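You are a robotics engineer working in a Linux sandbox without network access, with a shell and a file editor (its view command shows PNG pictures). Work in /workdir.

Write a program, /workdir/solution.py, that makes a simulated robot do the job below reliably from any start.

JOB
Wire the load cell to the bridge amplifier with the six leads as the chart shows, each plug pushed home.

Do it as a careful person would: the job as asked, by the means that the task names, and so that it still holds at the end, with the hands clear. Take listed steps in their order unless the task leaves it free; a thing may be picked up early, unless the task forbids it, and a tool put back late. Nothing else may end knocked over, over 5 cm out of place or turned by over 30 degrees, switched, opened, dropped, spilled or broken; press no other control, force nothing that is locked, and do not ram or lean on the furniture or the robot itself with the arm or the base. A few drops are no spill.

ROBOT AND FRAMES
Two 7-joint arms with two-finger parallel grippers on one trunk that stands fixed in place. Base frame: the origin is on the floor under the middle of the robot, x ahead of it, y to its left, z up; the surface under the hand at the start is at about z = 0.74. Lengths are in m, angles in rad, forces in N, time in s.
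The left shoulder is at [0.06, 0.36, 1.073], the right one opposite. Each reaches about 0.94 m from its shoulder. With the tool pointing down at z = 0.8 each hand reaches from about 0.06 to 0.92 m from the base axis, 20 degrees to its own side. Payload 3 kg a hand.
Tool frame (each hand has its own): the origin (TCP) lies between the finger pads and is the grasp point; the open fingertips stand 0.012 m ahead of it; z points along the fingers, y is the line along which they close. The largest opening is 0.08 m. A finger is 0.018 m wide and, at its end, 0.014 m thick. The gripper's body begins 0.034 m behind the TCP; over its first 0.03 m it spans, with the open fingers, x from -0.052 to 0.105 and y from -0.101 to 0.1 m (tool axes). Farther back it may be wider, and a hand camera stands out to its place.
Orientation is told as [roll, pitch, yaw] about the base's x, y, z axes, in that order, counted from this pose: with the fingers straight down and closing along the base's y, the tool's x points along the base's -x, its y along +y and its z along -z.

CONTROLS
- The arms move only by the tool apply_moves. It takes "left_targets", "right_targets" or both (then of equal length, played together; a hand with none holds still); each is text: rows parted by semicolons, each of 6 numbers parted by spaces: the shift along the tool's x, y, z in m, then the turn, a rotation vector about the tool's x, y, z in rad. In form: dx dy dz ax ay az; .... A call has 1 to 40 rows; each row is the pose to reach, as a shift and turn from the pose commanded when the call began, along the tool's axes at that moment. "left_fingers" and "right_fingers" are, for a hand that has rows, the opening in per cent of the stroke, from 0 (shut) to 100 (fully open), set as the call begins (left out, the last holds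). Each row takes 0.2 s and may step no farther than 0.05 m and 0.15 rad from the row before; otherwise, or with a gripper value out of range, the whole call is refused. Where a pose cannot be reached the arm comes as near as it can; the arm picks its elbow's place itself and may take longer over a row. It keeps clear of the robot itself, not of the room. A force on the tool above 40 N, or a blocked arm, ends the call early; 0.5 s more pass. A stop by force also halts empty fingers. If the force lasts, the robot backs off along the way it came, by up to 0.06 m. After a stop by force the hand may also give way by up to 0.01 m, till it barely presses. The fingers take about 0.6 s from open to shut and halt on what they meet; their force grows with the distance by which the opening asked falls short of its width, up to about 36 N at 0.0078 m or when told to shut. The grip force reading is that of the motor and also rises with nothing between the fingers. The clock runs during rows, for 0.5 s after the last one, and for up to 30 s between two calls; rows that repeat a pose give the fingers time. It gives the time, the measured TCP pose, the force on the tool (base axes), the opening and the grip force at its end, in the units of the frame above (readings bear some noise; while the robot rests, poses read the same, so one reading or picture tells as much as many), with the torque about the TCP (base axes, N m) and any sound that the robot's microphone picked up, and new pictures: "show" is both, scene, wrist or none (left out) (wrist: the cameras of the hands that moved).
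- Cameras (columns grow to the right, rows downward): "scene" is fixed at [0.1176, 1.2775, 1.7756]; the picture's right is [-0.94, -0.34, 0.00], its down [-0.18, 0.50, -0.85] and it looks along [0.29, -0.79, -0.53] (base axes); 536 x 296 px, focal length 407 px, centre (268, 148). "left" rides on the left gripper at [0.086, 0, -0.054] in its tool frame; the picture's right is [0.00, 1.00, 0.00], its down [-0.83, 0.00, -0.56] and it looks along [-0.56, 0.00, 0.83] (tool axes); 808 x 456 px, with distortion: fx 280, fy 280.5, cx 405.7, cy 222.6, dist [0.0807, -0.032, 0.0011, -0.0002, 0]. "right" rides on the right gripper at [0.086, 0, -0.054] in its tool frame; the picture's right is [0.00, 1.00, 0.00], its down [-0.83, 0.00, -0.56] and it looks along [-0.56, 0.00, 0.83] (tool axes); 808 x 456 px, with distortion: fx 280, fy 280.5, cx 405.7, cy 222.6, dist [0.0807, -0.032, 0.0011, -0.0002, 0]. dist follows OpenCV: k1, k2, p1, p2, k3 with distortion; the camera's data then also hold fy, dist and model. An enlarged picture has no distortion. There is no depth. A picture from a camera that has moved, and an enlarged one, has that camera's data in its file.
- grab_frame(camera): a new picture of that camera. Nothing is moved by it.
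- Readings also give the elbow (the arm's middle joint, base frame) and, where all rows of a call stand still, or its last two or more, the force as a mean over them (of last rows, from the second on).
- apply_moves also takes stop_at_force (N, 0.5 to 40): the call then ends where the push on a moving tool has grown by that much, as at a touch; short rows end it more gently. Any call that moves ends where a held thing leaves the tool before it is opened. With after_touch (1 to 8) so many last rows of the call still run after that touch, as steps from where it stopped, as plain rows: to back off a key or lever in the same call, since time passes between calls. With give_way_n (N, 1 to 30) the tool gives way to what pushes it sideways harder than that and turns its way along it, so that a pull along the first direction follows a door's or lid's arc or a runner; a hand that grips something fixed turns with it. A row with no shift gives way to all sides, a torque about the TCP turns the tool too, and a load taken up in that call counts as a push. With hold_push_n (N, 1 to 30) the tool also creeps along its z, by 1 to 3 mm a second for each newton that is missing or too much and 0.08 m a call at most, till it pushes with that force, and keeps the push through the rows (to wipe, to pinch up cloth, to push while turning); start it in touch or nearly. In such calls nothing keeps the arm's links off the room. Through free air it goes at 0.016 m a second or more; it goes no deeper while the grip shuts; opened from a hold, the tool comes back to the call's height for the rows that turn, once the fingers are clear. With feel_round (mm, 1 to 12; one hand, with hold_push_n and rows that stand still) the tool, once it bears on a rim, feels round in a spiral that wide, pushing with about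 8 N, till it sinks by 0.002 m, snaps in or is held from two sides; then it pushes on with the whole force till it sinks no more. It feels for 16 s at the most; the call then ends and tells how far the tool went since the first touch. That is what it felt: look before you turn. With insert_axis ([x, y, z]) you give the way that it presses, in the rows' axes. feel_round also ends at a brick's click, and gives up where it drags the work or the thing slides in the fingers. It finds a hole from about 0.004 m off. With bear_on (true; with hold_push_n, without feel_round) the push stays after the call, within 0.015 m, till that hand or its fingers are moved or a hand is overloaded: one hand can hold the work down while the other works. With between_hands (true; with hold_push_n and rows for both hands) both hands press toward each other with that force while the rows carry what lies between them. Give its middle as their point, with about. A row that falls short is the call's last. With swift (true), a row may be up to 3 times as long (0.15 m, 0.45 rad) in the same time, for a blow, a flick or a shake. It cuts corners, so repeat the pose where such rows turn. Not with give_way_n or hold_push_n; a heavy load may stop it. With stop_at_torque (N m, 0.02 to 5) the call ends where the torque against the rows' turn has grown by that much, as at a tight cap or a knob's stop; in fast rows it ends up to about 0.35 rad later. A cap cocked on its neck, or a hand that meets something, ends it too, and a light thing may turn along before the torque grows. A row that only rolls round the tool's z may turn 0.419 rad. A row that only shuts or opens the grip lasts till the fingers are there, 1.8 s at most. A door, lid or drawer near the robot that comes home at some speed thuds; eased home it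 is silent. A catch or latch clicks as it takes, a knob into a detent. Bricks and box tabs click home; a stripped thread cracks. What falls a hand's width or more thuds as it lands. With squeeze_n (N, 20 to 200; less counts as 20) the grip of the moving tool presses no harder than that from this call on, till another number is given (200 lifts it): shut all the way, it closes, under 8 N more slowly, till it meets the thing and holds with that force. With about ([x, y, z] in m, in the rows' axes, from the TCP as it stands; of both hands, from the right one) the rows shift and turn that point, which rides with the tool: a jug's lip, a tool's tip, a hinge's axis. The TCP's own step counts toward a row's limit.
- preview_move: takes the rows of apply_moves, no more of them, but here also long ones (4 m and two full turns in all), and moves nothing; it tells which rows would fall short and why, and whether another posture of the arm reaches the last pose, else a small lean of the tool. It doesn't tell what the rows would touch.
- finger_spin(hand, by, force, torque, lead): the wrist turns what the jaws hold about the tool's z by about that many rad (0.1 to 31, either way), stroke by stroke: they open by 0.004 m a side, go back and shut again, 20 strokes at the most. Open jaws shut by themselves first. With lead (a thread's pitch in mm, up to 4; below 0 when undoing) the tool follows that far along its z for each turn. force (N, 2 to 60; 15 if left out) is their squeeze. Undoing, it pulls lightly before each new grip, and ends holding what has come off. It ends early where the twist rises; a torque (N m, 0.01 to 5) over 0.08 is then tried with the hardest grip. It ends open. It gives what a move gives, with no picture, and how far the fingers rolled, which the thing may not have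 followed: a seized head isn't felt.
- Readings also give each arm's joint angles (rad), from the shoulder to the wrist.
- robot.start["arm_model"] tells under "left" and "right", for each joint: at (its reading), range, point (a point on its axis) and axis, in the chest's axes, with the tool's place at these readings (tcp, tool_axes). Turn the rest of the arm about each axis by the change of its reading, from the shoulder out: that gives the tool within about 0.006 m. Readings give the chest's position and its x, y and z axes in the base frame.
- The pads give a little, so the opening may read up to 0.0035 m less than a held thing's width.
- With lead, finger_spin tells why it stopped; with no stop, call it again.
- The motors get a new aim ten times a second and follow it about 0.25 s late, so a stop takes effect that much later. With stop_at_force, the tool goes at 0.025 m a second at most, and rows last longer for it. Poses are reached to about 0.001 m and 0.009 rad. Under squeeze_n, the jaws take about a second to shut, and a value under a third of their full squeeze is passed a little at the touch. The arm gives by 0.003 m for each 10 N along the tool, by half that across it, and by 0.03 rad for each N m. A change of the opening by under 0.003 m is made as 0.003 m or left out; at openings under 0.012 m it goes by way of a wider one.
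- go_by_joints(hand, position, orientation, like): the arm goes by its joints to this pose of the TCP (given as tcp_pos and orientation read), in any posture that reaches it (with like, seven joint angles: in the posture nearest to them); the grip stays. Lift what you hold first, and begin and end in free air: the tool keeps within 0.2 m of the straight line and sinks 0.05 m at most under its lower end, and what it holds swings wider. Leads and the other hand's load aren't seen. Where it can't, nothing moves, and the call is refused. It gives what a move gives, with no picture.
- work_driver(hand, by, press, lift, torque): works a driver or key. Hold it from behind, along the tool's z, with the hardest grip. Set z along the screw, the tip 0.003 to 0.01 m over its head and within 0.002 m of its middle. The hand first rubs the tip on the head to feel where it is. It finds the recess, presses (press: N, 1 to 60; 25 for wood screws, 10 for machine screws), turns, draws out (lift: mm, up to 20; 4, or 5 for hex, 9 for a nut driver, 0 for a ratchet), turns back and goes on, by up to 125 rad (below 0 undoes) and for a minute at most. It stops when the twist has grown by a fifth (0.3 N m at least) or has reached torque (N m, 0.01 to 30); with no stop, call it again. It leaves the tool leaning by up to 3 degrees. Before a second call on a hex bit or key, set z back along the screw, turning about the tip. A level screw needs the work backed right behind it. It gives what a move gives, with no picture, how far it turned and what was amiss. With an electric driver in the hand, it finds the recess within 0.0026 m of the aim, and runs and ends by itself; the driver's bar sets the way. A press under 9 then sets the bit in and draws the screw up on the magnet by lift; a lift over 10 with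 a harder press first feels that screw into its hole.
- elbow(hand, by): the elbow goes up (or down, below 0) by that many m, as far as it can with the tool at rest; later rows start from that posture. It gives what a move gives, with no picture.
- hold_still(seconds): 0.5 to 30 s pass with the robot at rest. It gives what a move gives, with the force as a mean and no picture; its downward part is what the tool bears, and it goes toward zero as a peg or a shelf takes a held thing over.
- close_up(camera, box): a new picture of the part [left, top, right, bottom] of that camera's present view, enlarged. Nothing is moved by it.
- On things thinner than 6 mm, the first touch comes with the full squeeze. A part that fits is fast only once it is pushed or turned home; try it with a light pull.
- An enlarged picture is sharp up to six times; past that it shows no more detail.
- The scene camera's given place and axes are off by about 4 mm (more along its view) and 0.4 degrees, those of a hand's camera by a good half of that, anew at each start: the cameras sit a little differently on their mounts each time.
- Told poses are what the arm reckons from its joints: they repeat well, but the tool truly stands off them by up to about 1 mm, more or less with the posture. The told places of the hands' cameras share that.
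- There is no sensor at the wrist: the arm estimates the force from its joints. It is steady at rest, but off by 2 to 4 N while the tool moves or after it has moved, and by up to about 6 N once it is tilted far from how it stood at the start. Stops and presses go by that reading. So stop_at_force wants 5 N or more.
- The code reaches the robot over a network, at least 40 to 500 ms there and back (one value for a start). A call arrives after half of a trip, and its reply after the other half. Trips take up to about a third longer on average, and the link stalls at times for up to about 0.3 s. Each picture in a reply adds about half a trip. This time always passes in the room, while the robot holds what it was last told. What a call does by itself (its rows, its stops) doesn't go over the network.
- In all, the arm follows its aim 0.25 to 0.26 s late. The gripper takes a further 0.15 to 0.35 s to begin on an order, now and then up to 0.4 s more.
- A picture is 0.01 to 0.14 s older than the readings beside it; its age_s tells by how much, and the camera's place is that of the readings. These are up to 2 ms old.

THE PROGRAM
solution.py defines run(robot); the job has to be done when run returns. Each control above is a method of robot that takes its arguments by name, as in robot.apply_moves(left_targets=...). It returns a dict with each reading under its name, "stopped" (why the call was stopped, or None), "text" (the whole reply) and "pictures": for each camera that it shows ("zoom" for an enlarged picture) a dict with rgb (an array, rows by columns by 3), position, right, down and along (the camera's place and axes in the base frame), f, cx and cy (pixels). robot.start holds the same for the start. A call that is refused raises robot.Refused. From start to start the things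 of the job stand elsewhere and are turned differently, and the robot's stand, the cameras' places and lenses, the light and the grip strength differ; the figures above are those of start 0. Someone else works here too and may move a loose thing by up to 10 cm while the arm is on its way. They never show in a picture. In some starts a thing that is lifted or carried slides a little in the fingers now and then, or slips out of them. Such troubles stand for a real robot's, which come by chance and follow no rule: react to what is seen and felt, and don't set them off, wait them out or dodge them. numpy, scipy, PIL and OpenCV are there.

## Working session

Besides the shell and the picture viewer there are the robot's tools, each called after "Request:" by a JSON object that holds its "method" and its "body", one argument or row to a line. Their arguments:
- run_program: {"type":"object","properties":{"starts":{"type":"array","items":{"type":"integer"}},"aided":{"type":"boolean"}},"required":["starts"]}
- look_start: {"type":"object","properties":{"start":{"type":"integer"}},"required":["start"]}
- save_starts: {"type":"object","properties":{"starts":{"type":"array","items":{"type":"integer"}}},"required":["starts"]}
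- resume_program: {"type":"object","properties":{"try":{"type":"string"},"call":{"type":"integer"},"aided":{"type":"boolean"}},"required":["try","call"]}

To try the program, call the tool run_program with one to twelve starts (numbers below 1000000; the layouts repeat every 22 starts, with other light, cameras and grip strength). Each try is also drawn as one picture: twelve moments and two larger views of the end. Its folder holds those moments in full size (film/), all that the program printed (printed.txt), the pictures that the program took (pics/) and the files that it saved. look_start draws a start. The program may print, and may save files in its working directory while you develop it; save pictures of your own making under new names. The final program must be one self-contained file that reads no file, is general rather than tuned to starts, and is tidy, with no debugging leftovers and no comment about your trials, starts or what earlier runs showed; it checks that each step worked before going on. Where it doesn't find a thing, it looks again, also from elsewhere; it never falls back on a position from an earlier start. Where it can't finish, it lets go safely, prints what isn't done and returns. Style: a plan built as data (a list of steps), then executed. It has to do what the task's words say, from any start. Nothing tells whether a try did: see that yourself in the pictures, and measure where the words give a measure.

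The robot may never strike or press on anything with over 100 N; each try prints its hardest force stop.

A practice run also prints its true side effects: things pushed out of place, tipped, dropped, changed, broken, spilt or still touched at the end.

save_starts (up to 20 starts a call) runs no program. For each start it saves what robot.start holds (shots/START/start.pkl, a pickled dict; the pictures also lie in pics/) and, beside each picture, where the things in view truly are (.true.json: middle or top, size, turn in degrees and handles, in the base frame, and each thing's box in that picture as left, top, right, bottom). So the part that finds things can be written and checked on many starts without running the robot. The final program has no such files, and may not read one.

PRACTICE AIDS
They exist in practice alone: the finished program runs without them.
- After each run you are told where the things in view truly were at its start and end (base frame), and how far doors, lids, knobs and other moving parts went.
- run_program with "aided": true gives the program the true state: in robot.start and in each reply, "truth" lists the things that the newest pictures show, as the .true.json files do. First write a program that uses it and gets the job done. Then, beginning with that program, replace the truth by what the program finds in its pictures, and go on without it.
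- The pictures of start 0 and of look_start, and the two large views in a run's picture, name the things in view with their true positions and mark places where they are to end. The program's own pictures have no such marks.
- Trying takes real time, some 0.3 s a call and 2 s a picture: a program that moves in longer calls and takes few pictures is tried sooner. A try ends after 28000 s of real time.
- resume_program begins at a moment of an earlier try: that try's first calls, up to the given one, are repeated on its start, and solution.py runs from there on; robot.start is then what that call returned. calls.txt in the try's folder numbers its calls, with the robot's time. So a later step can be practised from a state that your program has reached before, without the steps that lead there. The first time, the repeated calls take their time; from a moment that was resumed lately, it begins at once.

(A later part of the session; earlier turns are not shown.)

```bash
cd /workdir && wc -l src/* && ls runs | tail -20
```

```text
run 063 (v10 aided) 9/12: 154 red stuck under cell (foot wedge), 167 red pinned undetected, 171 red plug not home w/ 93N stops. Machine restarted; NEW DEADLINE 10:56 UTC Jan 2
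063 logs lost in restart; lg.sh run a b = condensed log; rerunning 154,167,171,159 with v10
   53 src/10_head.py
   92 src/20_picture.py
  150 src/30_box.py
  199 src/40_leads.py
  152 src/50_hands.py
  294 src/60_grips.py
   68 src/65_held.py
  120 src/68_plugging.py
  491 src/70_job.py
 1619 total
060_start152
060_start153
061_start152
062_start152
063_start154
063_start155
063_start157
063_start159
063_start160
063_start164
063_start167
063_start170
063_start171
063_start172
063_start174
063_start175
064_start154
064_start159
064_start167
064_start171
```

```bash
cd /workdir && cat src/70_job.py
```

```text
# ---------------------------------------------------------------- the job

# Places (x, y to the hand's own side, z) and tilts from which the hands' cameras survey the bench.
LOOKOUTS = [((0.53, 0.22, 1.15), rad(-20)), ((0.45, 0.28, 1.12), rad(-25)), ((0.64, 0.34, 1.08), rad(-10))]
BOX_SIDE = {"cell": 1, "amplifier": -1}
CREEP = 0.003       # speed of fingertips that bear on an instrument
SEARCH = [(0, 0), (0, 0.0015), (0.0013, -0.0008), (-0.0013, -0.0008)]     # leftward and upward from a socket's middle


class Job:
    def __init__(self, robot):
        self.hands = Hands(robot)
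        self.boxes = {}
        self.bench = None
        self.order = list(COLOURS)
        self.pinned = {}
        self.stuck = []
        self.seated = set()
        self.tried = []

    def socket(self, colour, name):
        """Index of the socket that the chart gives a lead on this instrument."""
        cell, _, amplifier = CHART[COLOURS.index(colour)]
        return LABELS[name].index(cell if name == "cell" else amplifier)

    def open_ends(self, colour):
        return [name for name in LABELS if (colour, name) not in self.seated]

    # ---- moving

    def route(self, hand, target):
        """Waypoints that bring a hand to a pose over everything on the bench."""
        start = self.hands.pose(hand)
        return [shifted(end, max(TRAVEL - end[2], 0) * UP) for end in (start, target)] + [target]

    def anchor(self, colour, name):
        """Where the cord leaves a plug that is in its socket."""
        return self.boxes[name].sockets()[self.socket(colour, name)] - 0.05 * self.boxes[name].inward

    def go(self, hand, *waypoints, **options):
        if not self.hands.move(hand, *waypoints, **options):
            raise Setback("a move was stopped: " + self.hands.reply["stopped"])

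    def reached(self, hand, target):
        miss = self.hands.pose(hand) - target
        return np.linalg.norm(miss[:3]) < 0.01 and abs(miss[3:]).max() < 0.06

    def travel(self, targets, **options):
        if not self.hands.move_both({hand: self.route(hand, target) for hand, target in targets.items()}, **options):
            raise Setback("a move was stopped: " + self.hands.reply["stopped"])
        for hand, target in targets.items():
            if not self.reached(hand, target):
                raise Setback(f"the {hand} arm fell short")

    def stand(self, place, tilt):
        targets = {hand: camera_pose(np.multiply(place, [1, SIDE[hand], 1]), 0, tilt) for hand in HANDS}
        if any(self.hands.twisted(hand) for hand in HANDS):
            self.park()
        self.travel(targets, opening=STROKE)

    def park(self):
        """Put down what the hands still hold, and take them well clear of the work."""
        hands = self.hands
        for hand in sorted(HANDS, key=hands.holds):
            if hands.holds(hand):
                here = hands.pose(hand)
                if here[2] > BENCH + 0.045:
                    hands.move(hand, *self.route(hand, pose([min(here[0], 0.6), here[1], TRAVEL], *here[3:])), speed=0.1)
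                self.put_down(hand)
            if not self.reached(hand, PARKED[hand]):
                any(hands.move(hand, *self.route(hand, PARKED[hand]), speed=speed) for speed in (0.2, 0.05))
            if hands.twisted(hand) or not self.reached(hand, PARKED[hand]):
                log("untwist", hand, hands.pose(hand))
                hands.untwist(hand, PARKED[hand])

    # ---- looking

    def picture(self, hand, around=None):
        picture = self.hands.picture(hand, around)
        for box in self.boxes.values():
            for low, high in box.blocks():
                picture.hide(box.world(corners(low - 0.001, high + 0.001)))
        return picture

    def locate(self, picture, name):
        """Find an instrument in a picture: where it was last seen, or else anywhere."""
        known = self.boxes.get(name)
        box = known and fit_box(known, picture)
        if not box or np.linalg.norm(box.middle - known.middle) > 0.004:
            guesses = box, known and fit_box(known, picture, reach=0.016), find_box(picture, name)
            fits = [fit for guess in guesses if guess and (fit := fit_box(guess, picture))]
            box = max(fits, key=lambda fit: fit.rings, default=None)
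        if box:
            if known and np.linalg.norm(box.middle - known.middle) > 0.002: log("box", name, box.middle - known.middle, np.degrees(box.yaw - known.yaw))
            self.boxes[name] = replace(box, filled=known.filled) if known else box
        return box

    def find_instruments(self):
        """Look at both panels; gives the picture of each."""
        found = set()
        for place in ((0.52, 0.17, 0.93), (0.48, 0.22, 0.95), (0.56, 0.15, 0.92)):
            self.stand(place, rad(25))
            pictures = [self.hands.picture(hand) for hand in HANDS]
            found |= {name for name, picture in zip(LABELS, pictures) if self.locate(picture, name)}
            if len(found) == len(LABELS):
                return dict(zip(LABELS, pictures))
        raise Setback("the instruments were not found")

    def plans(self, lookout):
        self.stand(*lookout)
        return [Plan(self.picture(hand), (0.62, 0.0), (0.36, 0.72), 0.0015) for hand in HANDS]

    def planner(self, survey):
        anchors = {colour: self.anchor(colour, name) for colour, name in self.seated}
        return Planner(self.hands, self.boxes, survey, self.bench, anchors, self.tried)

    def map_bench(self):
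        """See where the bench is bare and which leads run under an instrument."""
        survey = Survey([plan for lookout in LOOKOUTS[::-1] for plan in self.plans(lookout)])
        self.bench = survey.seen
        planner = self.planner(survey)
        for colour in COLOURS:
            if len(plugs := survey.plugs(colour)[:2]) == 2 and (name := planner.pinning(plugs)):
                self.pinned[colour] = name

    def find_leads(self, colours):
        """Survey the bench, from more and more places, till the loose plugs of these leads are seen."""
        plans, wanted = [], {colour: len(self.open_ends(colour)) for colour in colours}
        for lookout in LOOKOUTS:
            plans += self.plans(lookout)
            survey = Survey(plans)
            plugs = {colour: [plug for plug in survey.plugs(colour) if plug.score > 0.33][:wanted[colour]] for colour in colours}
            if all(sum(plug.score > 0.47 for plug in plugs[colour]) == wanted[colour] for colour in colours):
                break
        return self.planner(survey), plugs

    def find_lead(self, colour):
        planner, plugs = self.find_leads([colour])
        if not plugs[colour]:
            raise Setback(f"no loose {colour} plug is in sight")
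        return planner, plugs[colour]

    # ---- taking hold and letting go

    def aim(self, grip):
        """The grip's pose, corrected by a close look from over it."""
        middle = grip.pose[:3] * [1, 1, 0] + BENCH * UP
        plan = Plan(self.picture(grip.hand, middle + corners([-0.06, -0.06, 0], [0.06, 0.06, 0])), middle, 0.06, 0.0005)
        if grip.tail:
            points, _ = Survey([plan]).cord(grip.plug.colour)
            aside = heading(grip.pose[3] + np.pi / 2)
            near = points[(abs((points - middle) @ heading(grip.pose[3])) < 0.007) & (abs((points - middle) @ aside) < 0.012)]
            if len(near):
                return shifted(grip.pose, np.median((near - middle) @ aside) * aside)
        else:
            for plug in plan.plugs(grip.plug.colour):
                if np.linalg.norm(plug.centre - grip.plug.centre) < 0.018 and abs(wrap(plug.yaw - grip.plug.yaw)) < rad(20):
                    return self.hands.unwound(grip.hand, plug_pose(plug, grip.backward, grip.pose[4], grip.skew))
        raise Setback(f"the {grip.plug.colour} lead is not where it was seen")

    def take(self, planner, grip):
        hands, hand = self.hands, grip.hand
        self.tried.append(grip)
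        self.travel({**PARKED, hand: shifted(grip.pose, 0.125 * UP + 0.015 * heading(grip.pose[3]))}, opening=grip.opening)
        target = self.aim(grip)
        if planner.room(target) < 0.003:
            target[3] = grip.pose[3]
        if planner.room(target) < 0.001:
            raise Setback(f"there is no room for the hand at the {grip.plug.colour} lead")
        hands.move(hand, shifted(target, 0.09 * UP), shifted(target, 0.018 * UP), speed=0.1)
        hands.move(hand, target, speed=0.012, stop_at_force=6)
        if hands.pose(hand)[2] > target[2] + 0.006:
            raise Setback(f"the fingers did not get down to the {grip.plug.colour} lead")
        hands.move(hand, opening=0)
        least, most = (0.001, 0.0055) if grip.tail else (0.009, 0.0125)
        if not least < hands.opening(hand) < most:
            hands.move(hand, opening=grip.opening)
            raise Setback(f"the fingers did not close on the {grip.plug.colour} lead alone")
        if grip.plug.colour not in self.pinned and len(poses := planner.slipping_out(replace(grip, pose=target))) > 1:
            log("slip out", planner.free_run(grip.plug), len(poses))
            self.lift(grip, poses[0], poses[-1])

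    def let_go(self, hand, away=0):
        self.hands.move(hand, opening=0.02)
        self.hands.move(hand, shifted(self.hands.pose(hand), 0.04 * UP + away), speed=0.08)

    def put_down(self, hand):
        here = self.hands.pose(hand)
        self.hands.move(hand, shifted(here, (lowest(here[4]) + 0.002 - here[2]) * UP), speed=0.012, stop_at_force=6)
        self.let_go(hand)

    def lift(self, grip, *waypoints):
        """Raise a lead gently; if it catches on something, put it back."""
        start = self.hands.pose(grip.hand)
        if not self.hands.move(grip.hand, *waypoints, stop_at_force=10):
            if self.hands.holds(grip.hand):
                self.go(grip.hand, shifted(start, min(self.hands.pose(grip.hand)[2] - start[2], 0.14) * UP), shifted(start, 0.012 * UP), speed=0.1)
                self.put_down(grip.hand)
            raise Setback(f"the {grip.plug.colour} lead did not come up freely")

    def laying_down(self, planner, grip, yaw, drapes=()):
        return planner.laying_down(grip, yaw, BOX_SIDE[self.open_ends(grip.plug.colour)[0]], drapes)

    def lay_down(self, grip, over, down):
        """Bring the plug of the held lead to a bare place and let go."""
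        start, height = self.hands.pose(grip.hand), max(over[2], TRAVEL)
        self.lift(grip, *(shifted(end, (height - end[2]) * UP) for end in (start, over)))
        self.go(grip.hand, over, shifted(down, 0.012 * UP), speed=0.1)
        self.put_down(grip.hand)

    def relocate(self, planner, grips, drapes=()):
        """Lay a plug elsewhere, by the best grip with which that can be done."""
        for grip in sorted(grips, key=lambda grip: grip.cost)[:25]:
            if poses := self.laying_down(planner, grip, grip.pose[3], drapes):
                log("relocate", grip)
                self.take(planner, grip)
                return self.lay_down(grip, *poses)
        raise Setback("no hand can get at a lead")

    def lay_out(self, planner, grip, name, curl):
        """Hoist a lead by the plug that is meant for this instrument, and lay its other plug ready."""
        hand, colour = grip.hand, grip.plug.colour
        over, lowered = planner.laying_out(grip, curl, self.anchor(colour, name))
        start = self.hands.pose(hand)
        self.lift(grip, shifted(start, 0.14 * UP), shifted((2 * start + over) / 3, 0.2 * UP), over)
        for target in (lowered, pose([0.52, 0.1 * SIDE[hand], 1.0], 0, TILT)):
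            self.go(hand, target, speed=0.1)
            if not self.hands.twisted(hand) or self.hands.untwist(hand, target):    # hoisting may turn the shoulder over
                break
        self.hands.untwist(hand, shifted(self.hover(colour, name), 0.135 * UP - 0.08 * self.boxes[name].inward))

    # ---- getting ready

    def draw_out(self, planner, plugs, box):
        """Lean the instrument with the right hand while the left one draws the lead out from under it."""
        hands, colour = self.hands, plugs[0].colour
        near, far = sorted(plugs, key=lambda plug: box.local(plug.centre)[0])
        bend = box.local((near.at(-0.19) + far.at(-0.19)) / 2)
        ways = [tipping_poses(box, way) for way in ((1, -1) if bend[0] < 0.06 else (-1, 1)) if (box.name, way) in TIPPING_HOLDS]
        ways = [way for way in ways if all(hands.slack("right", target) > 0 for target in way)]
        grips = [grip for plug in plugs for grip in planner.any_grips(plug) if grip.hand == "left"]
        if not (ways and grips):
            raise Setback(f"no hand can get at the {colour} lead")
        clear, touching, leaning = ways[self.stuck.count(colour) % len(ways)]
        grip = min(grips, key=lambda grip: grip.cost - 2 * grip.backward + 1.5 * (grip.plug is far))
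        start, end, rest = planner.drawing_out(grip, near if grip.plug is far else far, box)
        log("draw out", plugs, grip, end[:2], rest[:2], bend, len(ways))
        self.take(planner, grip)
        self.go("left", start, speed=0.05)
        for share in (0.07, 0.14, 0.21, 0.28):
            if hands.crowded("right", shifted(clear, 0.05 * UP + 0.01 * box.leftward), clear, leaning):
                hands.move("left", start + share * (end - start), stop_at_force=7)
        self.travel({"right": shifted(clear, 0.05 * UP)}, opening=0)
        self.go("right", clear, speed=0.02, stop_at_force=8)
        any(hands.move("right", *route, speed=CREEP, stop_at_force=30) for route in ([touching, leaning], [leaning]))
        drawn = hands.move("left", end, stop_at_force=8)
        log("drawn", drawn, hands.pose("left") - end, hands.force("left"), hands.force("right"))
        any(hands.move("right", *route, speed=CREEP) for route in ([touching, clear], [clear], [clear]))
        self.go("right", shifted(clear, 0.03 * UP), speed=0.01)
        self.travel({"right": PARKED["right"]})
        if drawn:
            del self.pinned[colour]
        else:
            self.stuck.append(colour)
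        hands.move("left", rest if drawn else (start + hands.pose("left")) / 2, speed=0.05)
        self.put_down("left")

    def free(self, colour):
        if colour in self.pinned:
            planner, plugs = self.find_lead(colour)
            if len(plugs) < 2:
                raise Setback(f"only one {colour} plug is in sight")
            self.draw_out(planner, plugs, self.boxes[self.pinned[colour]])
            self.find_instruments()
            self.map_bench()
        if colour in self.pinned:
            raise Setback(f"the {colour} lead still runs under the {self.pinned[colour]}")

    def make_room(self, name):
        """Push back the other instrument's near end if it stands so far forward that it is in the hand's way."""
        other = next(other for other in LABELS if other != name)
        index = 5 if BOX_SIDE[name] > 0 else 0
        for _ in range(3):
            box, near = self.boxes[name], self.boxes[other]
            ahead = -box.local(near.at(0, BOX_SIDE[name] * BOX_WIDTH / 2, 0))[0]
            if ahead < 0.012 or Plugging(self.hands, "right", self.boxes, name, index).swing(socket_pose(box, index, FIRM_LIE))[1] > rad(10.5):
                return
            before, clear, *stroke = (pushing_pose(near, BOX_SIDE[name] * 0.1, distance)
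                                      for distance in (-0.03, -0.009, *np.arange(0, ahead - 0.003, 0.2 * CREEP)))
            stroke = [target for target in stroke if box.distance(hand_points(target)).min() > 0.001] or [clear]
            log("push back", other, ahead, len(stroke) * 0.2 * CREEP)
            self.travel({**PARKED, "right": shifted(before, (TRAVEL - before[2]) * UP)}, opening=0)
            self.go("right", before, clear, stop_at_force=8)
            self.hands.move("right", stroke[0], stroke[-1], speed=CREEP, stop_at_force=30)
            log("pushed", self.hands.force("right"))
            self.hands.move("right", shifted(self.hands.pose("right"), -0.007 * near.inward), speed=2 * CREEP)
            self.go("right", before, speed=0.05)
            self.find_instruments()
        raise Setback(f"the {other} is still in the way")

    def drape(self, colour):
        return [self.anchor(colour, name) for name in LABELS]

    def sort_leads(self, rank):
        """Put the leads from this rank on into the order in which they get least in each other's way."""
        colours = self.order[rank:]
        if len(colours) < 2 or any(len(self.open_ends(colour)) < 2 for colour in colours):
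            return
        planner, plugs = self.find_leads(colours)
        middle = np.mean([box.middle for box in self.boxes.values()], 0)
        away = {colour: max((np.linalg.norm(plug.centre - middle) for plug in plugs[colour]), default=0) for colour in colours}
        buried = {(first, later): sum(overhung(plug.centre, self.drape(first)) > 0 for plug in plugs[later])
                  for first, later in permutations(colours, 2)}
        dragged = dict.fromkeys(buried, 0)
        for upper, lower, place in planner.overlaps:
            if (lower, upper) in dragged:
                dragged[lower, upper] += 0.3 + any(np.linalg.norm(place - plug.centre) < HOOK for plug in plugs[lower])

        def trouble(order):
            return (sum(max(buried[first, later] for first in order[:i]) ** 2 / 4 - 0.3 * i * away[later] for i, later in enumerate(order) if i)
                    + sum(dragged[pair] for pair in combinations(order, 2)))

        self.order[rank:] = min(permutations(colours), key=trouble)
        log("order", self.order[rank:], {k: v for k, v in dragged.items() if v})

    def clear_way(self, rank):
        """See that each later lead has a plug beyond the ground on which this one will fall."""
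        if len(self.open_ends(self.order[rank])) < 2:
            return
        plugs = None
        for later, colour in enumerate(self.order[rank + 1:], rank + 1):
            if not plugs:
                planner, plugs = self.find_leads(self.order[later:])
            if plugs[colour] and all(overhung(plug.centre, self.drape(self.order[rank])) > 0 for plug in plugs[colour]):
                log("clear", plugs[colour])
                self.relocate(planner, [grip for plug in plugs[colour] for grip in planner.any_grips(plug)],
                              [self.drape(earlier) for earlier in self.order[rank:later]])
                plugs = None

    # ---- plugging in

    def hover(self, colour, name):
        box = self.boxes[name]
        return shifted(socket_pose(box, self.socket(colour, name)), 0.04 * UP - (PIN + 0.025) * box.inward)

    def look_at(self, hand, name):
        if not self.locate(self.hands.picture(hand), name):
            raise Setback(f"the {name} is not where it was seen")
        return self.boxes[name]

    def approach(self, hand, colour, name):
        """Carry a plug to over its socket, and see that the instrument still stands there."""
        for _ in range(3):
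            hover = self.hover(colour, name)
            self.travel({hand: shifted(hover, (TRAVEL - hover[2]) * UP)}, speed=0.15)
            self.look_at(hand, name)
            if np.linalg.norm((self.hover(colour, name) - hover)[:3]) < 0.01:
                return
        raise Setback(f"the {name} does not stay in one place")

    def lie(self, hand):
        """See how the plug lies in the fingers, with the other hand's camera beside it."""
        hands, here = self.hands, self.hands.pose(hand)
        watcher, side, fits = OTHER[hand], -SIDE[hand], []
        for behind in (0.125, 0.15):
            place = here[:3] - behind * heading(here[3]) + 0.32 * heading(here[3] + side * np.pi / 2)
            place = [place[0], max(place[1], RIGHTMOST), TRAVEL + 0.02]
            self.travel({watcher: camera_pose(place, here[3] - side * rad(65), rad(38))}, opening=STROKE)
            fits.append(held_plug(hands.picture(watcher, here[:3] + corners([-0.035, 0, -0.035], [0.05, 0, 0.02])), here))
            log("lie", np.r_[fits[-1][0][:3] * 1000, np.degrees(fits[-1][0][3])].round(1), fits[-1][1])
            if fits[-1][1] > 0.58:
                break
        return max(fits, key=lambda fit: fit[1])[0]

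    def insert(self, hand, colour, name):
        self.approach(hand, colour, name)
        for leftward, upward in SEARCH:
            self.go(hand, self.hover(colour, name), speed=0.06)
            lie, box = self.lie(hand), self.look_at(hand, name)
            if not (self.hands.holds(hand) and rad(17) < TILT - lie[3] < rad(49)):
                raise Setback(f"the {colour} plug does not lie well in the fingers")
            plugging = Plugging(self.hands, hand, self.boxes, name, self.socket(colour, name))
            home = shifted(plugging.home(lie), leftward * box.leftward + upward * UP)
            box.filled |= {plugging.index}
            if plugging.enter(home) or not plugging.withdraw(home):
                return self.finish(plugging, colour)
        raise Setback(f"the {colour} plug did not go into its socket")

    def finish(self, plugging, colour):
        """See that a plug that stands in its socket goes home, and let go of it."""
        box = plugging.box
        for _ in range(3):
            if plugging.snapped or not plugging.take_anew():
                break
        if plugging.snapped:
            self.seated.add((colour, box.name))
        self.let_go(plugging.hand, -0.015 * box.inward)
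        if not plugging.snapped:
            raise Setback(f"the {colour} plug did not go home")

    def ways_to_plug(self, planner, plugs, ends):
        """Cost, grip, instrument and curl of each way to take one of these plugs straight to its socket."""
        for plug, other in zip(plugs, plugs[::-1]):
            curl = planner.curl(plug, other) if other is not plug else 0
            for grip in planner.plug_grips(plug):
                for name in ends:
                    home = socket_pose(self.boxes[name], self.socket(plug.colour, name))
                    strain = planner.strain(grip.hand, home)
                    if strain < 1 and (grip.hand == "right" or home[1] > RIGHTMOST + 0.29):
                        yield grip.cost + strain + 1.5 * (curl == BOX_SIDE[name]), grip, name, curl or -BOX_SIDE[name]

    def connect(self, rank):
        """Plug in both ends of a lead; where neither plug lies handy, lay one anew."""
        colour = self.order[rank]
        for _ in range(7):
            ends = self.open_ends(colour)
            if not ends:
                return
            planner, plugs = self.find_lead(colour)
            log(colour, plugs)
            ways = list(self.ways_to_plug(planner, plugs, ends))
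            handy = [way for way in ways if way[1].cost < 2]
            if not handy:
                grips = [grip for plug in plugs for grip in planner.any_grips(plug)]
                handy = [way for way in ways if way[1].cost <= min(grip.cost for grip in grips)]
            if not handy:
                self.relocate(planner, grips)
                continue
            _, grip, name, curl = min(handy, key=lambda way: way[0])
            log("direct", name, grip, "twisted" * (curl == BOX_SIDE[name]))
            self.take(planner, grip)
            try:
                if len(ends) == 2:
                    self.lay_out(planner, grip, name, curl)
                else:
                    self.lift(grip, shifted(self.hands.pose(grip.hand), 0.12 * UP))
                self.insert(grip.hand, colour, name)
            except Setback as trouble:
                log("trouble", trouble)
                if self.hands.holds(grip.hand) and (poses := self.laying_down(planner, grip, self.hands.pose(grip.hand)[3])):
                    self.lay_down(grip, *poses)
                raise
        raise Setback(f"the {colour} lead did not come to lie handy")

    # ---- checking

    def press_home(self, colour, name):
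        """Take hold of a plug that stands in its socket, and push it."""
        hands, index = self.hands, self.socket(colour, name)
        hand = max(HANDS, key=lambda hand: hands.slack(hand, socket_pose(self.boxes[name], index)))
        self.travel({**PARKED, hand: self.hover(colour, name)}, opening=0.02, speed=0.1)
        self.look_at(hand, name)
        self.finish(Plugging(hands, hand, self.boxes, name, index), colour)

    def inspect(self):
        """Strike off the plugs that have left their sockets, and press those that were not heard to go home."""
        for name, picture in self.find_instruments().items():
            box = self.boxes[name]
            box.filled = frozenset(index for index in box.filled if not vacant(picture, box, index))
        standing = {(colour, name) for colour in COLOURS for name in LABELS if self.socket(colour, name) in self.boxes[name].filled}
        self.seated &= standing
        log("inspect", len(standing), len(self.seated), self.hands.heard.count("snap"), self.hands.heard.count("pop"))
        for end in sorted(standing - self.seated):
            self.press_home(*end)

    def attempt(self, step, *arguments):
        """Carry out a step of the plan; after a setback, clear the hands, look round and begin the step anew."""
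        for again in (False, True, True, True):
            try:
                if again:
                    self.park()
                    self.inspect()
                step(*arguments)
                return True
            except (Setback, self.hands.robot.Refused) as trouble:
                print(trouble)
        return False


def run(robot):
    job = Job(robot)
    wiring = [(step, rank) for rank in range(len(CHART)) for step in (job.sort_leads, job.clear_way, job.connect)]
    plan = [(job.find_instruments,), (job.map_bench,),
            *((job.free, colour) for colour in COLOURS), *((job.make_room, name) for name in LABELS),
            *wiring, (job.inspect,), *wiring, (job.inspect,)]
    for step in plan:
        if not job.attempt(*step) and job.bench is None:
            break
    job.attempt(job.park)
    missing = [f"{colour} lead to the {name}" for colour in COLOURS for name in job.open_ends(colour)]
    print("Not done: " + ", ".join(missing) if missing else "All twelve plugs are home.")
```

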